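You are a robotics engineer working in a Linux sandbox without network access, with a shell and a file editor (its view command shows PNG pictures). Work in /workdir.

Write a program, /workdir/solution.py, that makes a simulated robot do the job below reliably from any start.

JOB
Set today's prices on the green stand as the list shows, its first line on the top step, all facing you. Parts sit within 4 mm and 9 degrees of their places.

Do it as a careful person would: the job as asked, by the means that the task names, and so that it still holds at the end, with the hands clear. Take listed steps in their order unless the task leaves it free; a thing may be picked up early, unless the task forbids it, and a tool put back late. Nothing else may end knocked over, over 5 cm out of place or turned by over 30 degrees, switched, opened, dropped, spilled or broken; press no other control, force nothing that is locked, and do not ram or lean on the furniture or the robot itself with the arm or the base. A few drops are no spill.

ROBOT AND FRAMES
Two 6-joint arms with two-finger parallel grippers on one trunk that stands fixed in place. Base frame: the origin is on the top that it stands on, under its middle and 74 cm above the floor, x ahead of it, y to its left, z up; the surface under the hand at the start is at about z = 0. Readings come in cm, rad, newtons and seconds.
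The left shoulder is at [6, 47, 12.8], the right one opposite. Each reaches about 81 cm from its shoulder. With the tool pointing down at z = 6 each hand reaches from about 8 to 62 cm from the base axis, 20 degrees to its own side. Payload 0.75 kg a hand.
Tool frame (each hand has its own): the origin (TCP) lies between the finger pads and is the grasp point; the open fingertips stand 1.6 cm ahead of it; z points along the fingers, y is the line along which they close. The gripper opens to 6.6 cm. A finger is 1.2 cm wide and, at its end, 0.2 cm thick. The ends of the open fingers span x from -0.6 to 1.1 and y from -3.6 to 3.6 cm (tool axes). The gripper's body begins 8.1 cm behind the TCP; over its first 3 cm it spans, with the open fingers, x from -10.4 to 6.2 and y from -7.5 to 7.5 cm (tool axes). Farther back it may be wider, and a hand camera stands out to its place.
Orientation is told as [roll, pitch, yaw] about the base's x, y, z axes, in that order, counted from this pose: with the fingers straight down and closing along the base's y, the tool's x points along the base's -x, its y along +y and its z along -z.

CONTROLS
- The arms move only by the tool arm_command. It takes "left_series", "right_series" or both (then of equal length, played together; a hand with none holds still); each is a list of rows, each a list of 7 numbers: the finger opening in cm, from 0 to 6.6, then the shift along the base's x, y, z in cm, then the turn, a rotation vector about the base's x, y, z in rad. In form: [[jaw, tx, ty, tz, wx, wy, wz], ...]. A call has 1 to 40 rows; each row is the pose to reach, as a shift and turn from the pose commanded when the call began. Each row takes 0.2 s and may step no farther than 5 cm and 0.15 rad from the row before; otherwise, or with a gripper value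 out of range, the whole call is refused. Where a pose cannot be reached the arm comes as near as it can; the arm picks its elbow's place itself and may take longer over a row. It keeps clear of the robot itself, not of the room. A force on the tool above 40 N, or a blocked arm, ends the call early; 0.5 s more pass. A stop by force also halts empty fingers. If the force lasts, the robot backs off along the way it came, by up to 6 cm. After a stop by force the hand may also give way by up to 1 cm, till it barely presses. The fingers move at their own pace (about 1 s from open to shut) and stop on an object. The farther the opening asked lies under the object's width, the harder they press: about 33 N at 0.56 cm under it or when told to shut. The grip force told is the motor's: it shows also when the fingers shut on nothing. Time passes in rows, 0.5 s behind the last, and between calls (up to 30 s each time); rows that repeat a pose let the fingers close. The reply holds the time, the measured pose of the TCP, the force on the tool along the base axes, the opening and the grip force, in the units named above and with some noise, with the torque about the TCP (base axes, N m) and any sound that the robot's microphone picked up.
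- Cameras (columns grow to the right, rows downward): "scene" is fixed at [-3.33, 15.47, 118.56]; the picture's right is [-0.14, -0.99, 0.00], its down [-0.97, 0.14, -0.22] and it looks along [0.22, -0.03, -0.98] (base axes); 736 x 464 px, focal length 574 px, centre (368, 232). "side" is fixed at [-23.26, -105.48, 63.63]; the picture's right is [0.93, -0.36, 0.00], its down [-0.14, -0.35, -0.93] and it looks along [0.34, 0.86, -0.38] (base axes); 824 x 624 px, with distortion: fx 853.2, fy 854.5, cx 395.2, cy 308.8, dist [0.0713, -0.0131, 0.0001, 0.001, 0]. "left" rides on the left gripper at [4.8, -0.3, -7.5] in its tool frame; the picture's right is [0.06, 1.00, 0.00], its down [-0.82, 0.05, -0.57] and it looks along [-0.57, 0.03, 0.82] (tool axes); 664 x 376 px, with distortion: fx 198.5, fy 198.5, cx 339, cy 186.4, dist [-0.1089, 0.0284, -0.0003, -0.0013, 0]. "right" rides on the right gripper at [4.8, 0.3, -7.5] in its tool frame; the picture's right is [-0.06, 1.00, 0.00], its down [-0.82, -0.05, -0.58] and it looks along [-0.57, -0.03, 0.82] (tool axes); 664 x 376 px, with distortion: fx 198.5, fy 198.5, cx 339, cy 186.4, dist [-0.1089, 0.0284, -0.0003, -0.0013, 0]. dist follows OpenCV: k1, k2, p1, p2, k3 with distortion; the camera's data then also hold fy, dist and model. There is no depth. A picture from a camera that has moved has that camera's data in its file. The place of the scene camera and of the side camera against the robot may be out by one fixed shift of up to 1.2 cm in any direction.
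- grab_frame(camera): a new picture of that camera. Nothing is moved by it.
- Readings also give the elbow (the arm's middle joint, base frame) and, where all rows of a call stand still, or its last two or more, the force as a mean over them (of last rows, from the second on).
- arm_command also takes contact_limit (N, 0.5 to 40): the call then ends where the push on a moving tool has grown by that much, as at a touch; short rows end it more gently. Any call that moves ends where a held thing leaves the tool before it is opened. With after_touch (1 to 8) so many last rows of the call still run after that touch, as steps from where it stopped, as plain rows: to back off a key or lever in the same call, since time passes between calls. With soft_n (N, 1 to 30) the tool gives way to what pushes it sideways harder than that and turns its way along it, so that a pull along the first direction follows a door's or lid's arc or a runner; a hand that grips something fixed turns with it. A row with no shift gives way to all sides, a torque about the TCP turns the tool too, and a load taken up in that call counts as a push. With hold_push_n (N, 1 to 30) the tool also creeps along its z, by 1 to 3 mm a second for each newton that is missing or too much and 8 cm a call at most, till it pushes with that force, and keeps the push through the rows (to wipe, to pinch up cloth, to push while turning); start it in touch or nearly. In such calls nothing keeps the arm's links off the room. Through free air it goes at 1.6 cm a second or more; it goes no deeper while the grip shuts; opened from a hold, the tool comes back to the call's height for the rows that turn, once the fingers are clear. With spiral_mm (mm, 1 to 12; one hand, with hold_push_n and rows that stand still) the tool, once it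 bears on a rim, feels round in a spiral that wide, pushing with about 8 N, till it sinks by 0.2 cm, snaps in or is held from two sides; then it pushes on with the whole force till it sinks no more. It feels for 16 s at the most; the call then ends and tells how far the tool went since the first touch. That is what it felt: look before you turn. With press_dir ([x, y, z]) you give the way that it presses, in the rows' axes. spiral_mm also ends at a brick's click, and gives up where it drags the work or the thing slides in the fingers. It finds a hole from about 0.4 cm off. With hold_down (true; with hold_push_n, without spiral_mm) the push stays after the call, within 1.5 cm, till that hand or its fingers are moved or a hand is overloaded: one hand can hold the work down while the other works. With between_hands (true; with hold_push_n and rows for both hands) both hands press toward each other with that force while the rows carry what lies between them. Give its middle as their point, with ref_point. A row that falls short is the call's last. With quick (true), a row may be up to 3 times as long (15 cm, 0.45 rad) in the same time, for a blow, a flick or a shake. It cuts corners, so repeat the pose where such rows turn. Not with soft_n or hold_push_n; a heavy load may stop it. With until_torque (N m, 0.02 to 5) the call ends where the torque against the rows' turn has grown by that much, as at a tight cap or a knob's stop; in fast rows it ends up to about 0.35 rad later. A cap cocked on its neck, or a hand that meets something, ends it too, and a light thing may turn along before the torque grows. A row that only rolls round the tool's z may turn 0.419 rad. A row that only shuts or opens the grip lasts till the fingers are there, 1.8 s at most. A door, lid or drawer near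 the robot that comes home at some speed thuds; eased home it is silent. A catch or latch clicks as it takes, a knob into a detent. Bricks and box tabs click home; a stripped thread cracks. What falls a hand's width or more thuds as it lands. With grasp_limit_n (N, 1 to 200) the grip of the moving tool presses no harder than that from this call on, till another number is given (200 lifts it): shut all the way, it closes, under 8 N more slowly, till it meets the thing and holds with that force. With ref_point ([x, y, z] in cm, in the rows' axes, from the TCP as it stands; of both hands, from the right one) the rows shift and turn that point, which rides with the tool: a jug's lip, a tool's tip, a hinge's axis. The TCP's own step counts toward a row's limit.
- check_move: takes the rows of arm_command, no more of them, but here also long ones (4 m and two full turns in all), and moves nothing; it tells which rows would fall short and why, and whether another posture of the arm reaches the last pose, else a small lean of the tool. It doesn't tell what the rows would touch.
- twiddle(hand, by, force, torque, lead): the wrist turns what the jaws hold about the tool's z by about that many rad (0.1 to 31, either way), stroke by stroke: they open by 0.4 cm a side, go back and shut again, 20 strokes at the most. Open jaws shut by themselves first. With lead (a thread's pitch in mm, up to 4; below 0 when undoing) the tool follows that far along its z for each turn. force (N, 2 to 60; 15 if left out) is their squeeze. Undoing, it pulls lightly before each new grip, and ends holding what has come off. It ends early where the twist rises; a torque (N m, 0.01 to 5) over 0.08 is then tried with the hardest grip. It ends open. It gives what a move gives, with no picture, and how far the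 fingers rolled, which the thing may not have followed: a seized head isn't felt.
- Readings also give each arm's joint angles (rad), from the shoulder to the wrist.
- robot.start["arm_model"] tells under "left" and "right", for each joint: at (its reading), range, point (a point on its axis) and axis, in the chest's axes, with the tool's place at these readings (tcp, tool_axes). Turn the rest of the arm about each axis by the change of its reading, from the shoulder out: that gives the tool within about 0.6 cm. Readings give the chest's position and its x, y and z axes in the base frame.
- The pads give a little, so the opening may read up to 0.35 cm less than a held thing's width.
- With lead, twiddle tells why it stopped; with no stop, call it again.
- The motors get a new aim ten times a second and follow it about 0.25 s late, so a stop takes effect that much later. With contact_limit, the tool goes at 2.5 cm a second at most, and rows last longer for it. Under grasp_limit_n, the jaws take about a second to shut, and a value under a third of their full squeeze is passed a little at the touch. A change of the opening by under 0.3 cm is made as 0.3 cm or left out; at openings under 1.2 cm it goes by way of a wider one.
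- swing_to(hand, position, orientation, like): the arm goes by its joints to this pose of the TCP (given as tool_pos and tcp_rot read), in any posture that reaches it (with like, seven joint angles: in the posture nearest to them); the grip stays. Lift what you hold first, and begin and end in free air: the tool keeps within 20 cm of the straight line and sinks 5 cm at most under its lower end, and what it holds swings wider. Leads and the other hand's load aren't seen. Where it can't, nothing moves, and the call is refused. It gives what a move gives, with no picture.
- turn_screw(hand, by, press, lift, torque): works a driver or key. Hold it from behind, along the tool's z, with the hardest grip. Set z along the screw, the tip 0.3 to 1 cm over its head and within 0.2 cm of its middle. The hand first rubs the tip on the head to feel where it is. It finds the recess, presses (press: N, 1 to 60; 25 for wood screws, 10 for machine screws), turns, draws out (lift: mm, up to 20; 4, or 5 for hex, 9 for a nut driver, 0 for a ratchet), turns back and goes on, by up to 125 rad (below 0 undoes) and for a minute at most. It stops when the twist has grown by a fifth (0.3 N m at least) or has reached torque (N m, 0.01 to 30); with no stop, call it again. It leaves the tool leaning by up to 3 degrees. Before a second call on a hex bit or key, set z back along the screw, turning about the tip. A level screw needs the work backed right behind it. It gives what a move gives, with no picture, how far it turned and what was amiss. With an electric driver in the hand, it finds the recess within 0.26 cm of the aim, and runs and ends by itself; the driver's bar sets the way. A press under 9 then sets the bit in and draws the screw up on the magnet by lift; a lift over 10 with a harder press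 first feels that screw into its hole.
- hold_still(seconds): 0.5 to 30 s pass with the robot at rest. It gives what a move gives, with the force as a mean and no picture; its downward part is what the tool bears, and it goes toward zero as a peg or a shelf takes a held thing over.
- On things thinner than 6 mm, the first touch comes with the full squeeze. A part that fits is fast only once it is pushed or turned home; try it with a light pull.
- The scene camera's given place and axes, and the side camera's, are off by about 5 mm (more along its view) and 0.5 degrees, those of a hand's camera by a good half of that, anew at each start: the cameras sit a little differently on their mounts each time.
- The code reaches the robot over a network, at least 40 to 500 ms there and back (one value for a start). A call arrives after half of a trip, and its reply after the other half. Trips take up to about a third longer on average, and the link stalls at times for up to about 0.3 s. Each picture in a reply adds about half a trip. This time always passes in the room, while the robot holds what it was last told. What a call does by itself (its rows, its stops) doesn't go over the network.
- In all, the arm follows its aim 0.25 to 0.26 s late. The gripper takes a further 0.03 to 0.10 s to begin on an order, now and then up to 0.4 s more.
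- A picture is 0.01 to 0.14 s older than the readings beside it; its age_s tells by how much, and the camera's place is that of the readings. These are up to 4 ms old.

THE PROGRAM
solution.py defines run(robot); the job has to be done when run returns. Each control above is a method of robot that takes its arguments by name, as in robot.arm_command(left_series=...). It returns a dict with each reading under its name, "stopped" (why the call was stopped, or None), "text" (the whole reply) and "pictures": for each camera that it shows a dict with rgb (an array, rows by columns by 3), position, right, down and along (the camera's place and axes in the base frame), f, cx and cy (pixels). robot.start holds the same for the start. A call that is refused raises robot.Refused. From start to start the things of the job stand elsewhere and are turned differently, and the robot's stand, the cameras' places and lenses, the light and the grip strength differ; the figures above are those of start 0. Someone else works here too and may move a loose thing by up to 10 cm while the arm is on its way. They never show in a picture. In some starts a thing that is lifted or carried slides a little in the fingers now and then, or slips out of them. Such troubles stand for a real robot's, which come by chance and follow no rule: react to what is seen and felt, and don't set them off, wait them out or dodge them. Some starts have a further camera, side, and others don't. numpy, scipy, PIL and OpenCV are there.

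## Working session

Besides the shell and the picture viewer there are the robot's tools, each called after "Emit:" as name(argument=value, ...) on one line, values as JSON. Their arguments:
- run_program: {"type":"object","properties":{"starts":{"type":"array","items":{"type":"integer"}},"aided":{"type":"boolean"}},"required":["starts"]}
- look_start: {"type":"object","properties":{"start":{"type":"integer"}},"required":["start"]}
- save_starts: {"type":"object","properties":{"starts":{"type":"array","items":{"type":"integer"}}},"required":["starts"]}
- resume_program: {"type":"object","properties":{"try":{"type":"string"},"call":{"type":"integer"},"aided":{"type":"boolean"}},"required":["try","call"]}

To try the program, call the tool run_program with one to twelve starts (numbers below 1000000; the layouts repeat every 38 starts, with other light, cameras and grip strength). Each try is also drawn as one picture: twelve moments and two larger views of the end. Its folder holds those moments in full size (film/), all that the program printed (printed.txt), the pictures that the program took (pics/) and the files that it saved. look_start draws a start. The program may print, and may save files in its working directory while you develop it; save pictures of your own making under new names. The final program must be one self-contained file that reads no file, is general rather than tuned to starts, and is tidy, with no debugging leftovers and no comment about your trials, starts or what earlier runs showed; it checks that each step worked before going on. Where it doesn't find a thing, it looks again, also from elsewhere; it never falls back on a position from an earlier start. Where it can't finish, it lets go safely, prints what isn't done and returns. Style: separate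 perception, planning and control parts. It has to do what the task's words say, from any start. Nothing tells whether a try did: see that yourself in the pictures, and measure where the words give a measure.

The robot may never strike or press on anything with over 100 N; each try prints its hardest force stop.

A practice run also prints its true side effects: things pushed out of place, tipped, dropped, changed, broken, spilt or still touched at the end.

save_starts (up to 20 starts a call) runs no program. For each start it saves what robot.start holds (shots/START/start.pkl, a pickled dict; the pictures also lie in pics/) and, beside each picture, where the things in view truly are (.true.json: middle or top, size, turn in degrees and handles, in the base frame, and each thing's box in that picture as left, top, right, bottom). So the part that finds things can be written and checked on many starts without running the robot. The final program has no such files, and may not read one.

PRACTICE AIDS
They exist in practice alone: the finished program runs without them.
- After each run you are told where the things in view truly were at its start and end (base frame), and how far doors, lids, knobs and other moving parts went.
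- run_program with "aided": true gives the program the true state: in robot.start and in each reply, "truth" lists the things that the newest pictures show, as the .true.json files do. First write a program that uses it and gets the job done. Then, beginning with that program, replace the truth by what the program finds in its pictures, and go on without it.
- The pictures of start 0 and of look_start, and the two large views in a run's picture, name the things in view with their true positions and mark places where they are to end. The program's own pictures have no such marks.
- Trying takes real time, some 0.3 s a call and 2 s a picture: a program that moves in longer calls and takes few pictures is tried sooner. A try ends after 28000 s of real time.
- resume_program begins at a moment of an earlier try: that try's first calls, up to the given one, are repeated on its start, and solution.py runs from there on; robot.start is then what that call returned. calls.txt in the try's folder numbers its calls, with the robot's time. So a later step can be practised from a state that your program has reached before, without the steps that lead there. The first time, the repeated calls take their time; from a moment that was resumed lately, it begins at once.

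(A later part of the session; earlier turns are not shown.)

```bash
cd /workdir && cmp solution.py final_v3.py && echo same && wc -l solution.py src/*.py && ls
```

```text
same
  1688 solution.py
    62 src/a_geom.py
   117 src/b_parts.py
   251 src/c_fit.py
    84 src/d_find.py
   115 src/d_piece.py
   188 src/d_stray.py
   193 src/e_read.py
   126 src/f_plan.py
   206 src/g_arm.py
   240 src/h_hand.py
   168 src/i_job.py
    23 src/z_dev.py
  3461 total
__pycache__
both.sh
carries0.pkl
carries1.pkl
cnt.py
crop.py
d_piece_old.txt
d_piece_v1.txt
dev0.py
devlib.py
drops2.pkl
e1.py
e10.py
e11.py
e12.py
e13.py
e14.py
e15.py
e16.py
e2.py
e3.py
e4.py
e5.py
e6.py
e7.py
e8.py
e9.py
ed.py
exp
explib.py
final_v1.py
final_v2.py
final_v3.py
fnd.py
fr_new0.pkl
fr_new1.pkl
fr_old0.pkl
fr_old1.pkl
jumps.py
lg.py
looks.pkl
ly0.pkl
ly1.pkl
marg.py
mkdev.sh
mkdrops.py
mkfinal.py
mkheld.py
mklist.py
mont.py
mv.py
o1.txt
o2.txt
pics
refit.py
rep.py
rep_old0.pkl
rep_old1.pkl
rep_v10.pkl
rep_v11.pkl
rep_v20.pkl
rep_v21.pkl
runs
shots
show.py
sl.py
sl2.py
slipout.py
solution.py
src
src_bak1
src_bak2
src_bak3
src_v3
st0.pkl
st1.pkl
start0
strip.py
t1.py
t10.py
t11.py
t12.py
t13.py
t14.py
t15.py
t16.py
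t17.py
t18.py
t19.py
t2.py
t20.py
t21.py
t22.py
t23.py
t24.py
t25.py
t25m.py
t26.py
t27.py
t28.py
t29.py
t3.py
t30.py
t31.py
t32.py
t33.py
t34.py
t35.py
t36.py
t37.py
t38.py
t39.py
t4.py
t40.py
t41.py
t42.py
t43.py
t44.py
t45.py
t46.py
t47.py
t48.py
t49.py
t5.py
t50.py
t6.py
t60.py
t61.py
t62.py
t63.py
t64.py
t65.py
t66.py
t67.py
t68.py
t69.py
t7.py
t70.py
t71.py
t72.py
t73.py
t74.py
t75.py
t76.py
t77.py
t78.py
t79.py
t8.py
t80.py
t81.py
t82.py
t83.py
t84.py
t85.py
t86.py
t87.py
t88.py
t9.py
v
```

```bash
cd /workdir && cat src/i_job.py
```

```text
# =============================================================================
# The job
# =============================================================================

RACK_VIEWS = ((-7, -5.5, 19), (-7, -3, 19), (-7.5, -8, 16), (-5, -5, 23), (-1, -5, 17), (4, 3, 22))
LIST_VIEWS = ((19, 33, 0.7, 0.0), (21, 35, 0.52, 0.0), (23, 38, 0.58, 0.0), (21, 30, 0.82, 0.0), (21, 30, 0.4, 0.0),
              (23, 36, 0.55, 0.45), (23, 28, 0.55, -0.4))
EXTRA_LEANS = (0.0, 0.0, 0.07, -0.05, 0.03, 0.0, 0.05)


class Job:
    """What is known about the table, and the steps of the job."""

    def __init__(self, robot):
        self.robot = robot
        self.hands = {side: Hand(robot, side) for side in OUTWARD}
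        self.stand, self.racks = make_stand(), {side: make_rack(side) for side in OUTWARD}
        self.fixtures = [self.stand, *self.racks.values()]
        self.lines, self.done = None, []

    def fixed_views(self):
        """New pictures from the cameras that stand still, each taken when it is asked for."""
        for camera in ("scene", "side"):
            if camera in self.robot.start["pictures"]:
                yield View(self.robot.grab_frame(camera=camera)["pictures"][camera])

    def use(self, side):
        """A hand, with the other one out of its way."""
        for other, hand in self.hands.items():
            if other != side:
                hand.park()
        return self.hands[side]

    def find_fixtures(self):
        """Find the stand and the racks with the fixed cameras, the hands out of their view."""
        missing = list(self.fixtures)
        for shift in ([0, 0, 0], [-6, 6, 4]):
            for side, hand in self.hands.items():
                hand.arm.travel([pose(np.multiply(shift, [1, OUTWARD[side], 1])) @ rest_pose(side)], 4.5)
            for view in self.fixed_views():
                for fixture in list(missing):
                    found, share = find_fixture(view, fixture)
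                    dev("fixture", name=fixture.name, share=share, at=None if found is None else found[:3, 3])  # DEV
                    if share > 0.55:
                        fixture.pose = found
                        missing.remove(fixture)
                if not missing:
                    return
        raise Trouble(f"the {missing[0].name} is not to be seen")

    def survey_rack(self, side, thorough):
        """Read the tiles and the cards in a rack, from as many places as that takes or, if thorough, from all."""
        rack = self.racks[side]
        front = rack.slots[0].mouth[0]
        for x, y, z in ((-front, 1.5, 26), *RACK_VIEWS):
            if not thorough and all(slot.piece.legibility > WELL_READ for slot in rack.slots if slot.piece):
                return
            with attempt():
                hand = self.use(side)
                hand.arm.jaw = AJAR
                hand.travel([rack.pose @ pose([front + x, y * OUTWARD[side], z], working_axes(side))], 4.5)
                _, view = hand.look(rack)
                for slot in rack.slots:
                    read_slot(view, slot)
                dev("rack", seen=str([None if s.piece is None else (s.piece.digit, round(float(s.piece.legibility), 2)) if s.width == 4 else round(hue(s.piece.colour)) for s in rack.slots]))  # DEV

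    def list_views(self):
        """Pictures that may show the list: the fixed cameras' first, then the hands'."""
        yield from self.fixed_views()
        for side, (x, y, pitch, yaw) in itertools.product(OUTWARD, LIST_VIEWS):
            axes = turn([0, 0, yaw * OUTWARD[side]]) @ turn([0, -pitch, 0]) @ DOWN
            with attempt():
                hand = self.use(side)
                hand.arm.jaw = WIDE_OPEN
                hand.travel([pose([x, y * OUTWARD[side], 38], axes)], 4.5)
            yield self.hands[side].picture()

    def survey(self):
        """Read the racks and the list, and again from elsewhere while a piece that the list asks for is not found."""
        for thorough in (False, True):
            for side in ("right", "left"):
                self.survey_rack(side, thorough)
            for self.lines in read_lists(self.list_views()):
                if len(self.plan()) == len(self.stand.slots):
                    return
        if self.lines is None:
            raise Trouble("the price list cannot be read")

    def plan(self):
        chains = {side: hand.arm.chain for side, hand in self.hands.items()}
        return plan_moves(self.lines, self.stand, self.racks, chains)

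    def move(self, side, source, target):
        """Bring a piece into its slot of the stand.

        One look checks a smooth first try. After any other, the piece is measured from all round.
        If it has fallen too far over to be held upright, it is first turned up where it is.
        """
        hand, piece = self.use(side), source.piece
        for count, extra_lean in enumerate(EXTRA_LEANS):
            lean = grasp_lean(side, source.offset, choose_lean(hand.stretch, side, piece, target) + extra_lean)
            dev("move", side=side, src=(source.row, source.column), dst=(target.row, target.column), lean=np.degrees(lean), seat=target.seat(), stand=self.stand.pose)  # DEV
            with attempt():
                hand.pick(source, lean, self.fixtures)
                hand.place(source if excess_lean(lean) else target, self.fixtures)
                if count == 0:
                    hand.check_seat(target, piece, self.fixtures)
            if not target.is_seated():
                source = self.recover(hand, piece, source)
            if target.is_seated():
                self.done.append(target)
                return
            with attempt():
                hand.park()
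                self.find_fixtures()

    def recover(self, hand, piece, source):
        """Free the hand, putting what it still holds back into its rack. Gives the slot that the piece is at."""
        for slot in sorted(reversed(self.racks[hand.side].slots), key=lambda slot: slot is not source):
            if hand.piece and hand.holds() and slot.piece is None and slot.width == piece.width:
                with attempt():
                    hand.place(slot, self.fixtures)
        with attempt():
            hand.let_go()
        return source if source.piece is piece else self.find_piece(hand, piece, [hand.parted_at, source.seat()[:3, 3]])

    def find_piece(self, hand, piece, spots):
        """Search round these spots for a piece that has fallen or sits askew, and note it at the nearest slot."""
        for spot in (*spots, np.mean(spots, 0) + [-2, 0, 0]):
            views = hand.look_from(ROUND_VIEWS, spot, piece, self.fixtures)
            found = find_standing(views, self.fixtures, piece, spot) if len(views) > 1 else None
            if found is not None:
                slot = empty_slots(self.fixtures, found[:3, 3])[0]
                slot.note(piece, offset=inverse(slot.seat()) @ found)
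                return slot
        raise Trouble("the lost piece is not seen standing where the fingers could take it")

    def do(self):
        self.find_fixtures()
        for hand in self.hands.values():
            hand.calibrate()
        self.survey()
        for count, move in enumerate(self.plan()):
            if count - len(self.done) > 1:
                raise Trouble("two pieces could not be set, so it is not safe to go on")
            with attempt():
                self.move(*move)

    def finish(self):
        """Take the hands away and tell what is left undone."""
        for hand in self.hands.values():
            with attempt():
                hand.park()
        next(self.fixed_views())  # DEV
        undone = [slot for slot in self.stand.slots if slot not in self.done]
        for slot in undone:
            print(f"Not done: {slot} " + ("has a piece that was not seen to sit right." if slot.piece else "is empty."))
        if not undone:
            print("The prices are set.")


def run(robot):
    job = Job(robot)
    with attempt():
        job.do()
    job.finish()
```

```bash
cd /workdir && cat src/a_geom.py src/b_parts.py src/f_plan.py
```

```text
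"""Sets the prices of the list on the green stand.

The fixed cameras find the stand and the two racks; the list, the tiles and the cards are read from
pictures. Each piece is then pinched by its faces and lowered into its slot, while the hand's own camera
measures the hand against the rack or the stand, and the piece against the fingers.
"""

import contextlib
import copy
import itertools

import cv2
import numpy as np
from scipy.ndimage import gaussian_filter1d, maximum_filter1d
from scipy.optimize import linear_sum_assignment
from scipy.spatial.transform import Rotation


# =============================================================================
# Geometry (cm, rad; a pose is a 4 x 4 matrix)
# =============================================================================

def turn(vector):
    return Rotation.from_rotvec(vector).as_matrix()


def turn_vector(matrix):
    return Rotation.from_matrix(matrix).as_rotvec()


def pose(position=(0, 0, 0), axes=None):
    result = np.eye(4)
    result[:3, 3] = position
    if axes is not None:
        result[:3, :3] = axes
    return result


def inverse(frame):
    return pose(-frame[:3, :3].T @ frame[:3, 3], frame[:3, :3].T)


def transform(frame, points):
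    return np.asarray(points, float) @ frame[:3, :3].T + frame[:3, 3]


def difference(goal, now):
    """Shift and turn, in the parent's axes, that lead from one pose to the other."""
    return np.r_[goal[:3, 3] - now[:3, 3], turn_vector(goal[:3, :3] @ now[:3, :3].T)]


def displaced(frame, step):
    return pose(frame[:3, 3] + step[:3], turn(step[3:]) @ frame[:3, :3])


def raised(frame, height):
    return pose([0, 0, height]) @ frame


def unit(vectors):
    return vectors / (np.linalg.norm(vectors, axis=-1, keepdims=True) + 1e-12)


# =============================================================================
# The parts: sizes and rough colours of the pieces, the stand and the racks
#
# A fixture's frame has x from its front to its back and z up. A piece's frame sits in the middle
# of its foot, with y along its width and z up; its face looks along -x.
# =============================================================================

TABLE = np.array([170.0, 155.0, 120.0])
GREEN = ((25, 80, 42), (20, 64, 34))
WOOD = ((125, 88, 48), (100, 68, 38))
CREAM = (200, 190, 140)
WHITE = (215, 208, 200)
PAPER = (215, 205, 185)

TILE_WIDTH, CARD_WIDTH, PIECE_HEIGHT, PIECE_THICKNESS = 4.0, 8.0, 6.0, 0.5
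MIDDLE = np.array([0, 0, PIECE_HEIGHT / 2])
UPSIDE_DOWN, BACK_TO_FRONT = pose(2 * MIDDLE, np.diag([1, -1, -1])), pose(axes=np.diag([-1, -1, 1]))
SLOT_GAP, SLOT_END_PLAY = 0.87, 0.2
ROW_PITCH = 5.2
STEPS = 4


class Piece:
    """A number tile or a produce card. Its legibility stays 0 until it has been read."""

    def __init__(self, width, colour=WHITE, digit=None, legibility=0.0):
        self.width, self.colour = width, np.array(colour, float)
        self.digit, self.legibility = digit, legibility
        self.low = np.array([-PIECE_THICKNESS / 2, -width / 2, 0])
        self.high = np.array([PIECE_THICKNESS / 2, width / 2, PIECE_HEIGHT])

    def box(self, foot=(0, 0, 0), trust=1.0):
        return self.low + foot, self.high + foot, self.colour, 0.68 * self.colour, trust

    def corners(self):
        return np.array(list(itertools.product(*zip(self.low, self.high))))

    def top(self):
        return np.linspace([0, -0.4 * self.width, PIECE_HEIGHT], [0, 0.4 * self.width, PIECE_HEIGHT], 20)


class Slot:
    """A pocket that holds one piece upright.

    offset is the piece's pose against its seat, and trust tells how far its edges may serve as landmarks.
    """

    def __init__(self, fixture, row, column, mouth, width, depth):
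        self.fixture, self.row, self.column = fixture, row, column
        self.mouth, self.width, self.depth = np.array(mouth, float), width, depth
        self.floor = self.mouth - [0, 0, depth]
        self.note(None)

    def note(self, piece, trust=0.0, offset=np.eye(4)):
        self.piece, self.trust, self.offset = piece, trust, offset

    def __str__(self):
        return f"slot {self.column + 1} of step {self.row + 1} of the {self.fixture.name}"

    def seat(self):
        """The pose, in the base frame, of a piece that sits here."""
        return self.fixture.pose @ pose(self.floor)

    def is_seated(self):
        away = difference(self.offset @ pose(MIDDLE), pose(MIDDLE))
        return self.piece is not None and np.all(np.abs(away) < [0.4, 0.25, 0.25, 0.06, 0.15, 0.1])

    def opening(self):
        half = np.array([SLOT_GAP / 2, self.width / 2 + SLOT_END_PLAY, 0.005])
        shade = 0.22 * np.array(self.fixture.colour)
        return self.mouth - half, self.mouth + half, shade, shade, 0.5


class Fixture:
    """The stand or a rack. Its region is the range of the base's y in which it is looked for."""

    def __init__(self, name, colour, region):
        self.name, self.colour, self.region = name, colour, region
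        self.steps, self.marks, self.slots = [], [], []
        self.pose = None

    def model(self, spacing=0.4):
        contents = [slot.piece.box(slot.floor, slot.trust) if slot.piece else slot.opening() for slot in self.slots]
        return Model(self.steps + self.marks + contents, spacing)


def make_stand():
    """Four steps, each with a card slot and three tile slots behind cream strips, and a fixed decimal point."""
    stand = Fixture("green stand", GREEN[0], (-55, 55))
    columns = ((8.5, CARD_WIDTH), (0.5, TILE_WIDTH), (-5.1, TILE_WIDTH), (-10.3, TILE_WIDTH))
    for row in range(STEPS):
        front, top = ROW_PITCH * row - 9.4, 2.0 + 2.2 * row
        stand.steps.append(([front, -14, 0], [min(front + ROW_PITCH, 9.4), 14, top], *GREEN, 1))
        stand.marks.append(([front + 1.35, -2.7, top], [front + 1.85, -1.9, top + 1.2], WHITE, WHITE, 0))
        for column, (y, width) in enumerate(columns):
            half = width / 2 + 0.09
            stand.marks.append(([front + 0.38, y - half, top], [front + 0.92, y + half, top + 0.03], CREAM, CREAM, 1))
            stand.slots.append(Slot(stand, row, column, [front + 1.6, y, top], width, 1.6))
    return stand


def make_rack(side):
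    """Wooden steps, each with two tile slots and, at the outer end, a card slot; taken as full until read."""
    rows, outward = (3, 1) if side == "left" else (4, -1)
    rack = Fixture(side + " rack", WOOD[0], sorted((0, 55 * outward)))
    columns = ((-7, TILE_WIDTH), (-2, TILE_WIDTH), (5, CARD_WIDTH))
    for row in range(rows):
        x, top = ROW_PITCH * (row - (rows - 1) / 2), 1.5 + 1.2 * row
        front, back = x - (2.7 if row else 1.6), x + (2.5 if row < rows - 1 else 1.6)
        rack.steps.append(([front, -10, 0], [back, 10, top], *WOOD, 1))
        for column, (y, width) in enumerate(columns):
            slot = Slot(rack, row, column, [x, outward * y, top], width, 1.2)
            slot.note(Piece(width), trust=float(width == TILE_WIDTH))
            rack.slots.append(slot)
    return rack


# =============================================================================
# Planning
# =============================================================================

DOWN = np.diag([-1.0, 1.0, -1.0])
OUTWARD = {"left": 1, "right": -1}
WIDE_OPEN, AJAR = 6.6, 3.0
PADS, FINGERTIPS = np.array([0.3, 0, 1.2]), np.array([0.3, 0, 1.6])
GRIPPER_BODY = np.mgrid[-10.4:6.2:24j, -7.5:7.5:22j, -10:-8:2j].reshape(3, -1).T
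COMFORTABLE_STRETCH, FULL_STRETCH = 56.5, 59.0
LEAN_RANGE = (-0.2, 0.86)
TIPPING_ROLL, LYING_ROLL = 0.56, 1.12
CLEARANCE = 2.5
HUE_TOLERANCE = 0.55


def working_axes(side, lean=0.0):
    """Fingers down and closing along x, the camera on the arm's own side, leaning away from it."""
    outward = OUTWARD[side]
    return turn([-outward * lean, 0, 0]) @ turn([0, 0, -outward * np.pi / 2]) @ DOWN


def rest_pose(side, lean=0.0):
    return pose([25, 52 * OUTWARD[side], 27], working_axes(side, lean))


def grasp_pose(side, piece, lean, inward=0.0):
    """The tool in the piece's frame: the fingertips pinch its faces, a card's nearer to the camera."""
    axes = working_axes(side, lean)
    along = OUTWARD[side] * (0.3 * (piece.width - TILE_WIDTH) - inward)
    return pose([0, along, PIECE_HEIGHT - 1.9 + 0.5 * lean] - axes @ PADS, axes)


def grasp_lean(side, offset, wanted):
    """The lean against a piece with this offset from its seat that the hand has room for, nearest to the wanted."""
    cocked = -OUTWARD[side] * turn_vector(offset[:3, :3])[0]
    return np.clip(wanted + cocked, LEAN_RANGE[0], LEAN_RANGE[1] - 0.15 * abs(cocked)) - cocked


def excess_lean(lean):
    """How far a lean lies beyond the range that the hand has room for."""
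    return lean - np.clip(lean, *LEAN_RANGE)


def set_down_pose(side, piece, slot, lean):
    """A piece's pose in a slot: seated or, if held with a lean beyond the hand's range, cocked on a corner.

    Past its tipping point it is laid almost on its side, so that it does not tumble on.
    """
    excess = excess_lean(lean)
    roll = OUTWARD[side] * (excess if abs(excess) < TIPPING_ROLL else np.sign(excess) * LYING_ROLL)
    return slot.seat() @ pose([0, slot.depth * np.sin(roll), piece.width / 2 * abs(np.sin(roll))], turn([roll, 0, 0]))


def skyline(fixtures, first, last, margin):
    """Height of the highest thing near the straight way between two points."""
    way = np.linspace(first[:3], last[:3], 40)
    top = 0.0
    for fixture in fixtures:
        model = fixture.model()
        local = transform(inverse(fixture.pose), way)[:, None, :2]
        near = np.all((local > model.low[:, :2] - margin) & (local < model.high[:, :2] + margin), axis=2).any(0)
        top = max([top, *model.high[near, 2]])
    return top


def carrying_height(fixtures, piece, first, last):
    """How high a piece's foot has to be carried between two points."""
    return skyline(fixtures, first, last, np.array([2.5, piece.width / 2 + 2.5])) + CLEARANCE


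def choose_lean(stretch, side, piece, target):
    """The least lean of the hand with which the arm holds the piece well over its target."""
    over = raised(target.seat(), PIECE_HEIGHT + CLEARANCE)
    for lean in np.radians(np.arange(6 if piece.width == TILE_WIDTH else 12, 46, 3)):
        if stretch(over @ grasp_pose(side, piece, lean)) < COMFORTABLE_STRETCH:
            break
    return lean


def room(fixtures, tool, opening):
    """How far the fingers and the gripper's body stay from the table and all that is known to stand on it."""
    hulls = [finger_points(hull, opening, sign) for hull in FINGER_HULLS for sign in (-1, 1)]
    fingers = [np.linspace(*ends, 10) for hull in hulls for ends in itertools.combinations(hull, 2)]
    points = transform(tool, np.vstack([*fingers, GRIPPER_BODY]))
    gaps = [points[:, 2].min()]
    for fixture in fixtures:
        model, local = fixture.model(), transform(inverse(fixture.pose), points)[:, None]
        gaps.append(np.maximum(model.low - local, local - model.high).max(2).min())
    return min(gaps)


def edge_grasps(piece):
    """(tool in the piece's frame, width between the fingers): the fingertips take its edges from the face's side."""
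    for quarter, along in itertools.product(range(4), (0, 0.8, -0.8)):
        axes, span = turn([quarter * np.pi / 2, 0, 0]) @ turn([0, np.pi / 2, 0]), (piece.width, PIECE_HEIGHT)[quarter % 2]
        if span < WIDE_OPEN:
            yield pose(MIDDLE - axes @ (FINGERTIPS + [along, 0, -0.2]), axes), span


def mismatch(piece, target, lines):
    """How badly a piece fits what the list asks for in a slot of the stand; from 1 on it is wrong."""
    line = lines[STEPS - 1 - target.row]
    if piece.width != target.width or not piece.legibility:
        return np.inf
    if target.column == 0:
        return hue_gap(piece.colour, line.colour) / HUE_TOLERANCE
    return 0.0 if piece.digit == line.digits[target.column - 1] else np.inf


def plan_moves(lines, stand, racks, chains):
    """(side, source, target) for each empty slot of the stand that a piece in the racks fits.

    The steps are filled from the bottom up, so the hand never works in front of taller pieces,
    and within a step the far reaches come first, while the leaning hand has room.
    """
    targets = [slot for slot in stand.slots if slot.piece is None]
    sources = [(side, slot) for side, rack in racks.items() for slot in rack.slots if slot.piece]
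    costs = np.full((len(targets), len(sources)), 1e3)
    for (i, target), (j, (side, source)) in itertools.product(enumerate(targets), enumerate(sources)):
        wrong = mismatch(source.piece, target, lines)
        if wrong < 1:
            costs[i, j] = 20 * wrong + (chains[side].stretch(target.seat() @ pose(axes=DOWN)) / 50) ** 4
    moves = [(*sources[j], targets[i]) for i, j in zip(*linear_sum_assignment(costs)) if costs[i, j] < 1e3]
    return sorted(moves, key=lambda move: (move[2].row, -chains[move[0]].stretch(move[2].seat() @ pose(axes=DOWN))))
```

```bash
cd /workdir && cat src/g_arm.py src/h_hand.py
```

```text
# =============================================================================
# Control: one arm, moved by its own readings
# =============================================================================

class Trouble(Exception):
    """A step did not work."""


@contextlib.contextmanager
def attempt():
    """Tell of a step that does not work, and go on."""
    try:
        yield
    except Trouble as trouble:
        dev("trouble", text=str(trouble))  # DEV
        print(f"A step failed: {trouble}.")


class Chain:
    """The arm's kinematics."""

    TURNING = [0, 1, 3, 4, 5, 6]

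    def __init__(self, start, side):
        model = start["arm_model"][side]
        chest = np.array(start["chest position"], float)
        self.rest = np.array(model["at"])[self.TURNING]
        self.points = np.array(model["point"])[self.TURNING] + chest
        self.axes = unit(np.array(model["axis"])[self.TURNING])
        self.tool = pose(model["tcp"] + chest, turn(turn_vector(np.array(model["tool_axes"]).T)))
        self.shoulder = self.points[1]
        self.wrist = transform(inverse(self.tool), self.points[4])

    def forward(self, joints):
        """The tool's pose, and how it shifts and turns with each joint."""
        frame, points, axes = np.eye(4), [], []
        for point, axis, angle in zip(self.points, self.axes, joints - self.rest):
            points.append(transform(frame, point))
            axes.append(frame[:3, :3] @ axis)
            rotation = turn(axis * angle)
            frame = frame @ pose(point - rotation @ point, rotation)
        tool = frame @ self.tool
        return tool, np.hstack([np.cross(axes, tool[:3, 3] - points), axes]).T

    def solve(self, goal, joints):
        for _ in range(6):
            tool, jacobian = self.forward(joints)
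            step = np.linalg.solve(jacobian.T @ jacobian + 1e-3 * np.eye(6), jacobian.T @ difference(goal, tool))
            joints = joints + step / max(1, np.abs(step).max() / 0.4)
        return joints

    def stretch(self, tool):
        """Distance from the shoulder to the wrist with the tool at this pose."""
        return np.linalg.norm(transform(tool, self.wrist) - self.shoulder)

    def drawn_in(self, tool, by):
        """A pose shifted level toward the shoulder."""
        return pose(by * unit((self.shoulder - tool[:3, 3]) * [1, 1, 0])) @ tool

    def within_reach(self, tool):
        return self.drawn_in(tool, max(self.stretch(tool) - FULL_STRETCH, 0))


class Friction:
    """Tracks how far each joint's command must lead before the joint follows.

    lead is the command's place within the joint's dead band and play is half that band's width;
    a small Kalman filter per joint corrects both whenever a joint is seen to slide or to stick.
    """

    def __init__(self):
        self.play = np.array([4.0, 15.0, 7.0, 8.0, 5.0, 4.0]) * 1e-3
        self.lead = np.zeros(6)
        self.cover = np.zeros((6, 2, 2))
        self.travelled(np.zeros((1, 6)))

    def travelled(self, steps):
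        """A long move was made, by these joint steps."""
        for step in steps:
            self.lead = np.clip(self.lead + step, -self.play, self.play)
        self.cover[:, 0, 1] = self.cover[:, 1, 0] = 0
        self.cover[:, 0, 0] = (0.35 * self.play) ** 2
        self.cover[:, 1, 1] = np.minimum(self.cover[:, 1, 1] + (0.15 * self.play) ** 2, (0.25 * self.play) ** 2)

    def slack(self, wanted):
        """What to add to the command before each joint starts to turn the wanted way."""
        way = np.sign(wanted)
        doubt = np.sqrt(np.maximum(self.cover[:, 0, 0] + self.cover[:, 1, 1] - 2 * way * self.cover[:, 0, 1], 0))
        pressing = self.lead - np.clip(self.lead, -1.15 * self.play, 1.15 * self.play)
        return way * np.maximum(self.play - way * (self.lead - pressing) - 0.5 * doubt, 0) - pressing

    def nudged(self, ordered, wanted, moved):
        self.lead += ordered - moved
        for joint, way in enumerate(np.sign(wanted)):
            surplus = way * self.lead[joint] - self.play[joint]
            slid = way * moved[joint] > 5e-4
            if way == 0 or not (slid or surplus > 0):
                continue
            row = np.array([way, -1.0])
            cover = self.cover[joint] + np.diag([5e-4, 3e-4]) ** 2
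            gain = cover @ row / (row @ cover @ row + 7e-4 ** 2)
            self.lead[joint] -= gain[0] * surplus
            self.play[joint] = np.clip(self.play[joint] - gain[1] * surplus, 1e-3, 0.04)
            self.cover[joint] = cover - np.outer(gain, row @ cover)


class Arm:
    """Turns poses and small corrections into rows for the robot."""

    def __init__(self, robot, side):
        self.robot, self.side = robot, side
        self.chain = Chain(robot.start, side)
        self.friction = Friction()
        self.note(robot.start)
        self.jaw = min(self.opening, WIDE_OPEN)

    def note(self, reply):
        angles = reply[self.side + "_tcp_rot"]
        self.reading = pose(reply[self.side + "_tool_pos"], Rotation.from_euler("xyz", angles).as_matrix() @ DOWN)
        self.joints = np.array(reply[self.side + "_joint angles"])[Chain.TURNING]
        self.opening = reply[self.side + "_gripper_width"]
        self.force = np.array(reply[self.side + "_wrist_force"])  # DEV
        self.stopped = reply["stopped"] or ("out of reach" if "out of reach" in reply["text"] else None)

    def commanded(self):
        return self.chain.forward(self.joints + self.friction.lead)[0]

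    def play(self, origin, poses):
        rows = [[float(self.jaw)] + difference(goal, origin).tolist() for goal in poses]
        try:
            self.note(self.robot.arm_command(**{self.side + "_series": rows}))
        except self.robot.Refused as refusal:
            raise Trouble(f"a move of the {self.side} arm was refused: {refusal}") from refusal

    def check(self):
        if self.stopped:
            raise Trouble(f"the {self.side} arm was stopped: {self.stopped}")

    def reaches(self, step):
        """Whether the arm could make this shift and turn."""
        reply = self.robot.check_move(**{self.side + "_series": [[float(self.jaw), *map(float, step)]]})
        return "short by" not in reply["text"]

    def travel(self, waypoints, pace=3.0):
        """Go through the waypoints, as far as they are in reach, in straight lines that start and end gently."""
        here = origin = self.commanded()
        poses = []
        for goal in map(self.chain.within_reach, waypoints):
            step = difference(goal, here)
            count = int(np.ceil(1.5 * max(np.linalg.norm(step[:3]) / pace, np.linalg.norm(step[3:]) / 0.14, 1)))
            shares = np.arange(1, count + 1) / count
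            poses += [displaced(here, step * share * share * (3 - 2 * share)) for share in shares]
            here = goal
        poses.append(here)
        for first in range(0, len(poses), 40):
            part = poses[first:first + 40]
            joints = [self.joints + self.friction.lead]
            for goal in part:
                joints.append(self.chain.solve(goal, joints[-1]))
            self.play(origin, part)
            self.friction.travelled(np.diff(joints, axis=0))
            self.check()
            origin = part[-1]

    def nudge(self, step, point, tolerance, pace=0.6, free=True):
        """Shift and turn a point of the tool by a little, taking up each joint's slack first.

        Joints that would have to reverse are spared where the tolerance allows. Without free, the
        tool may meet something, so nothing is learnt from a joint that does not follow.
        """
        tool, jacobian = self.chain.forward(self.joints)
        goal = self.chain.within_reach(displaced(tool @ pose(point), step) @ pose(-point))
        step = difference(goal @ pose(point), tool @ pose(point))
        jacobian[:3] += np.cross(jacobian[3:].T, tool[:3, :3] @ point).T
        scaled, aim = jacobian / tolerance[:, None], step / tolerance
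        options = []
        for used in itertools.product((1.0, 0.0), repeat=6):
            columns = scaled * used
            solver = np.linalg.solve(columns.T @ columns + 4 * np.eye(6), columns.T)
            scatter = (4e-4 * np.array(used) + 0.08 * np.abs(self.friction.slack(solver @ aim))) * scaled
            options.append((np.sum((scaled @ solver @ aim - aim) ** 2) + np.sum(scatter ** 2), solver))
        solver = min(options[:-1], key=lambda option: option[0])[1]
        wanted = solver @ aim
        outcome = difference(self.chain.forward(self.joints + wanted)[0] @ pose(point), tool @ pose(point))
        wanted += solver @ (scaled @ wanted - outcome / tolerance)
        if np.abs(wanted).max() > 0.7:
            raise Trouble(f"the {self.side} arm would have to swing too far for a correction")

        slack = self.friction.slack(wanted)
        before, command = self.joints, self.joints + self.friction.lead
        count = int(np.ceil(max(np.linalg.norm(step[:3]) / pace, np.abs(wanted).max() / 0.05)))
        path = [*np.linspace(command, command + slack, 2 + int(np.abs(slack).max() / 0.035))[1:],
                *np.linspace(command + slack, command + slack + wanted, 1 + count)[1:]]
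        self.play(self.commanded(), [self.chain.forward(joints)[0] for joints in path + 2 * path[-1:]])
        if self.stopped or free and np.abs(wanted).max() > 0.06:
            self.friction.travelled([slack + wanted])
        else:
            self.friction.nudged(slack + wanted, wanted * free, self.joints - before)
        dev("nudge", side=self.side, wanted=wanted, slack=slack, moved=self.joints - before, play=self.friction.play.copy(), q=before, free=free)  # DEV
        self.check()

    def grip(self, jaw, rows=3):
        self.jaw, before = jaw, self.joints
        self.play(np.eye(4), [np.eye(4)] * rows)
        self.friction.nudged(np.zeros(6), np.zeros(6), self.joints - before)

# =============================================================================
# Control: one hand, steered by its camera
# =============================================================================

GRASP_TOLERANCE = np.array([0.15, 0.3, 0.25, 0.035, 0.025, 0.025])
ENTRY_TOLERANCE = np.array([0.07, 0.07, 0.2, 0.025, 0.025, 0.025])
SEARCH_PATTERN = ((0, 0), (0, 0), (0, 0.2), (0, -0.2), (0.18, 0), (-0.18, 0), (0, 0.4), (0, -0.4))
FRONT_VIEW = (6.5, 1, 9, 0.0)
ROUND_VIEWS = ((0, 0.5, 11, 0.0), (8, 0.5, 9, 0.0), (5, -1, 9, 0.25), (-4, 1.5, 11, 0.0))


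class Hand:
    """An arm with its camera. Its poses are true ones: the readings, corrected by what was seen."""

    def __init__(self, robot, side):
        self.robot, self.side = robot, side
        self.arm = Arm(robot, side)
        self.stated_mount = self.mount = None
        self.errors, self.familiar, self.sight = [], set(), None
        self.piece = self.hold = self.lean = self.slide = self.parted_at = None

    def picture(self):
        return View(self.robot.grab_frame(camera=self.side)["pictures"][self.side])

    def calibrate(self):
        """Find where the camera sits against the fingertips, which alone stay dark as the hand leans."""
        brightest = 0
        for lean, enough in ((0.0, 0.97), (-0.4, 0.97), (0.3, 0.85), (0.6, 0.7)):
            self.arm.travel([rest_pose(self.side, lean)])
            view = self.picture()
            view.rgb = brightest = np.maximum(view.rgb, brightest)
            self.stated_mount = inverse(self.arm.reading) @ view.pose
            fit = fit_model(view, FingerOutline(self.arm.opening), inverse(self.stated_mount), np.zeros(3),
                            [0.4, 0.4, 0.4, 0.005, 0.005, 0.005], 20)
            dev("calib", side=self.side, share=fit.share, off=difference(self.stated_mount @ fit.placed, np.eye(4)))  # DEV
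            if fit.share > enough:
                self.mount = inverse(fit.placed)
                return
        raise Trouble(f"the {self.side} camera does not show its fingers clearly")

    def error_near(self, tool):
        """The reading's error as last seen near this pose, and how near that was."""
        if not self.errors:
            return np.zeros(6), np.inf
        apart = [np.linalg.norm(difference(tool, seen) * [1, 1, 1, 20, 20, 20]) for seen, _ in self.errors]
        best = np.argmin(apart + 0.02 * np.arange(len(apart), 0, -1))
        return self.errors[best][1], apart[best]

    def tool(self):
        return displaced(self.arm.reading, self.error_near(self.arm.reading)[0])

    def as_read(self, tool):
        return displaced(tool, -self.error_near(tool)[0])

    def stretch(self, tool):
        return self.arm.chain.stretch(self.as_read(tool))

    def travel(self, waypoints, pace=3.0):
        self.arm.travel([self.as_read(goal) for goal in waypoints], pace)

    def hover(self, goal, fixtures, top=0.0):
        """Go to a pose, or over it, with the fingers above this top and all that is known to stand on the way."""
        here = self.tool()
        height = max(top, skyline(fixtures, here[:3, 3], goal[:3, 3], 6.0)) + 2 + CLEARANCE
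        self.travel([raised(tool, max(height - tool[2, 3], 0)) for tool in (here, goal)], 4.5)

    def park(self):
        here = self.tool()
        if np.linalg.norm(difference(rest_pose(self.side), here)) > 5:
            self.travel([raised(here, max(20 - here[2, 3], 0)), rest_pose(self.side)], 4.5)

    def hide_fingers(self, view):
        view.hidden[:] = 0
        for sign, hull in itertools.product((-1, 1), FINGER_HULLS):
            opening = max(self.arm.opening, PIECE_THICKNESS)
            view.hide(transform(inverse(self.mount), finger_points(hull, opening, sign)), 2)

    def look(self, fixture):
        """Take a picture and find the tool's pose against a fixture, and a held piece's in the tool."""
        if self.sight and self.sight[0] is self.arm.reading and self.sight[1] is fixture:
            return self.sight[2:]
        model = fixture.model()
        for wide in (fixture not in self.familiar, True):
            view = self.picture()
            self.hide_fingers(view)
            if self.piece:
                view.hide(transform(inverse(self.mount) @ self.hold, self.piece.corners()), 3)
            reading = view.pose @ inverse(self.stated_mount)
            error, apart = self.error_near(reading)
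            expected = displaced(reading, error)
            fitter, span = (search_model, 56) if wide or apart > 25 else (fit_model, 24 if apart > 4 else 8)
            fit = fitter(view, model, inverse(expected @ self.mount) @ fixture.pose,
                         transform(inverse(fixture.pose), expected[:3, 3]),
                         np.array([1, 1, 1, 0.06, 0.06, 0.06]) * span / 24, span)
            tool = fixture.pose @ inverse(self.mount @ fit.placed)
            dev("look", side=self.side, name=fixture.name, model=model, fit=fit, tool=tool, jump=difference(tool, expected), error=difference(tool, reading), mount=self.mount, opening=self.arm.opening, span=span)  # DEV
            if fit.count >= 26 + span / 2 and fit.share >= 0.34 + span / 500:
                break
        else:
            raise Trouble(f"the {self.side} camera does not find the {fixture.name}")
        self.errors.append((reading, difference(tool, reading)))
        self.familiar.add(fixture)
        view.pose = tool @ self.mount
        self.hide_fingers(view)
        if self.piece:
            self.watch_piece(view, fixture)
        self.sight = (self.arm.reading, fixture, tool, view)
        return tool, view

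    def look_from(self, places, spot, piece, fixtures):
        """Views of a piece's likely spot, from places given as: ahead of it, beside it, over it, extra lean."""
        views, near = [], empty_slots(fixtures, spot)[0]
        point, top = np.r_[spot[:2], near.floor[2]] + MIDDLE, near.floor[2] + PIECE_HEIGHT
        lean = max(choose_lean(self.stretch, self.side, piece, near) - 0.25, 0)
        for ahead, across, along, extra_lean in places:
            axes = working_axes(self.side, lean + extra_lean)
            with attempt():
                self.hover(pose(point - [ahead, 0, 0] - axes @ [across, 0, along], axes), fixtures, top)
                views.append(self.look(near.fixture)[1])
        return views

    def holds(self):
        return abs(self.arm.opening - PIECE_THICKNESS + 0.1) < 0.25

    def watch_piece(self, view, fixture):
        """Follow the held piece as it slides in the fingers."""
        if not self.holds():
            raise Trouble(f"the piece has left the {self.side} hand")
        foot = foot_in_sight(view, self.slide, fixture)  # DEV
        corners = self.slide.observe(view, foot_in_sight(view, self.slide, fixture))
        self.hold = self.mount @ self.slide.placed()
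        dev("held", corners=corners, foot=foot, step=self.slide.step.copy(), at=view.pose @ self.slide.placed())  # DEV

    def error(self, fixture, goal):
        """Look how far the tool, or the foot of the piece that it holds, is from a pose."""
        tool, _ = self.look(fixture)
        dev("steer", error=difference(goal, tool @ self.hold if self.piece else tool), at=tool @ self.hold if self.piece else tool, held=bool(self.piece))  # DEV
        return difference(goal, tool @ self.hold if self.piece else tool)

    def nudge(self, step, tolerance, **options):
        self.arm.nudge(np.array(step, float), self.hold[:3, 3] if self.piece else np.zeros(3), tolerance, **options)

    def steer(self, fixture, goal, tolerance, tries):
        """Bring the tool, or the foot of the piece that it holds, to a pose."""
        for count in range(tries):
            error = self.error(fixture, goal)
            if np.all(np.abs(error) < tolerance * (1 + 0.15 * count)):
                return
            self.nudge(error, tolerance)
        raise Trouble(f"the {self.side} hand does not get to its place at the {fixture.name}")

    def reaches(self, goal):
        """Whether the tool can get to a pose and a little farther toward the arm's own base."""
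        return self.arm.reaches(difference(self.arm.chain.drawn_in(goal, 0.5), self.tool()))

    def pick(self, slot, lean, fixtures):
        """Take the piece that is at a slot, with this lean against it."""
        standing = slot.seat() @ slot.offset
        grasps = [standing @ grasp_pose(self.side, slot.piece, lean, inward) for inward in (0, 0.5, 1.0, 1.4)]
        self.arm.jaw, self.parted_at = AJAR, transform(standing, MIDDLE)
        self.hover(grasps[0], fixtures)
        self.look(slot.fixture)
        grasp = next(filter(self.reaches, grasps[:-1]), grasps[-1])
        dev("grasp", inward=float(np.linalg.norm(grasp[:3, 3] - grasps[0][:3, 3])))  # DEV
        self.steer(slot.fixture, raised(grasp, 3.4), 2 * GRASP_TOLERANCE, 6)
        self.steer(slot.fixture, grasp, GRASP_TOLERANCE, 7)
        self.arm.grip(0.0, 4)
        dev("gripped", opening=self.arm.opening)  # DEV
        if not self.holds():
            slot.note(None)
            raise Trouble(f"the fingers did not close on the piece in {slot}")
        tool, view = self.look(slot.fixture)
        self.piece, self.hold, self.lean = slot.piece, pinched(inverse(tool) @ standing), lean
        slot.note(None)
        pinch = transform(inverse(self.hold), PADS)[1]
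        self.slide = Slide(self.piece, inverse(self.mount) @ self.hold, OUTWARD[self.side], pinch)
        self.slide.observe(view, False, SLOT_END_PLAY / 2, loose=False)
        self.nudge([0, 0, slot.depth + 1, 0, 0, 0], GRASP_TOLERANCE)

    def place(self, slot, fixtures):
        """Carry the held piece to a slot, lower it to the slot's floor and let go."""
        seat, here = set_down_pose(self.side, self.piece, slot, self.lean), self.tool() @ self.hold
        approach = raised(seat, slot.depth + 1.6)
        if self.stretch(approach @ inverse(self.hold)) > FULL_STRETCH:
            raise Trouble(f"{slot} is out of reach with the piece held as it is")
        height = carrying_height(fixtures, self.piece, here[:3, 3], seat[:3, 3])
        self.travel([raised(foot, height - foot[2, 3]) @ inverse(self.hold) for foot in (here, seat)])
        tolerance = ENTRY_TOLERANCE * [1, 1, 1, 1, 1, TILE_WIDTH / self.piece.width]
        self.steer(slot.fixture, raised(seat, height - seat[2, 3]), np.array([0.6, 0.4, 2, 0.05, 0.06, 0.06]), 5)
        self.steer(slot.fixture, approach, 4 * tolerance, 6)
        if not any(self.enter(slot, seat @ pose([*offset, 0]), tolerance) for offset in SEARCH_PATTERN):
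            raise Trouble(f"the piece does not go into {slot}")
        self.let_go()

    def check_seat(self, slot, piece, fixtures):
        """See that a piece sits in a slot and note it there: a card by its rim, a tile by its digit."""
        if piece.width == CARD_WIDTH:
            seated = card_sits(self.look(slot.fixture)[1], slot, piece, OUTWARD[self.side])
        else:
            views = self.look_from([FRONT_VIEW], slot.seat()[:3, 3], piece, fixtures)
            seated = any(tile_sits(view, slot, piece) for view in views)
        dev("seated", ok=seated)  # DEV
        if not seated:
            raise Trouble(f"the piece is not seen to sit in {slot}")
        slot.note(piece)

    def let_go(self):
        """Open the fingers and lift them clear, noting where the piece was last held."""
        if self.piece:
            self.parted_at = transform(self.tool() @ self.hold, MIDDLE)
        self.arm.grip(AJAR)
        self.piece = None
        self.nudge([0, 0, 3.5, 0, 0, 0], GRASP_TOLERANCE, pace=1.0)

    def enter(self, slot, goal, tolerance):
        """Lower the piece into a slot by small, light steps. Where it is blocked, lift it and give False."""
        blocked, aim = 0, np.inf
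        for count in range(16):
            error = self.error(slot.fixture, goal)
            over = -error[2] - slot.depth
            dev("force", force=self.arm.force, over=over, aim=aim)  # DEV
            if error[2] > -0.3:
                return True
            blocked += aim < 0 and over > aim + 0.3
            if blocked > 2:
                if over < -0.8:
                    return True
                break
            lined_up = np.all(np.delete(np.abs(error) < tolerance * (1.4 + 0.08 * count), 2))
            if over < -0.45:
                aim = -slot.depth - 0.2 * blocked
            elif lined_up and over < 0.55:
                aim = over - 0.55 - 0.15 * blocked
            else:
                aim = min(max(0.45 * over, 0.2), over + 0.15)
            error[2] = aim - over
            self.nudge(error, tolerance, pace=0.4, free=aim > 0.1)
        self.nudge([0, 0, 0.6 - over, 0, 0, 0], tolerance, free=False)
        return False
```

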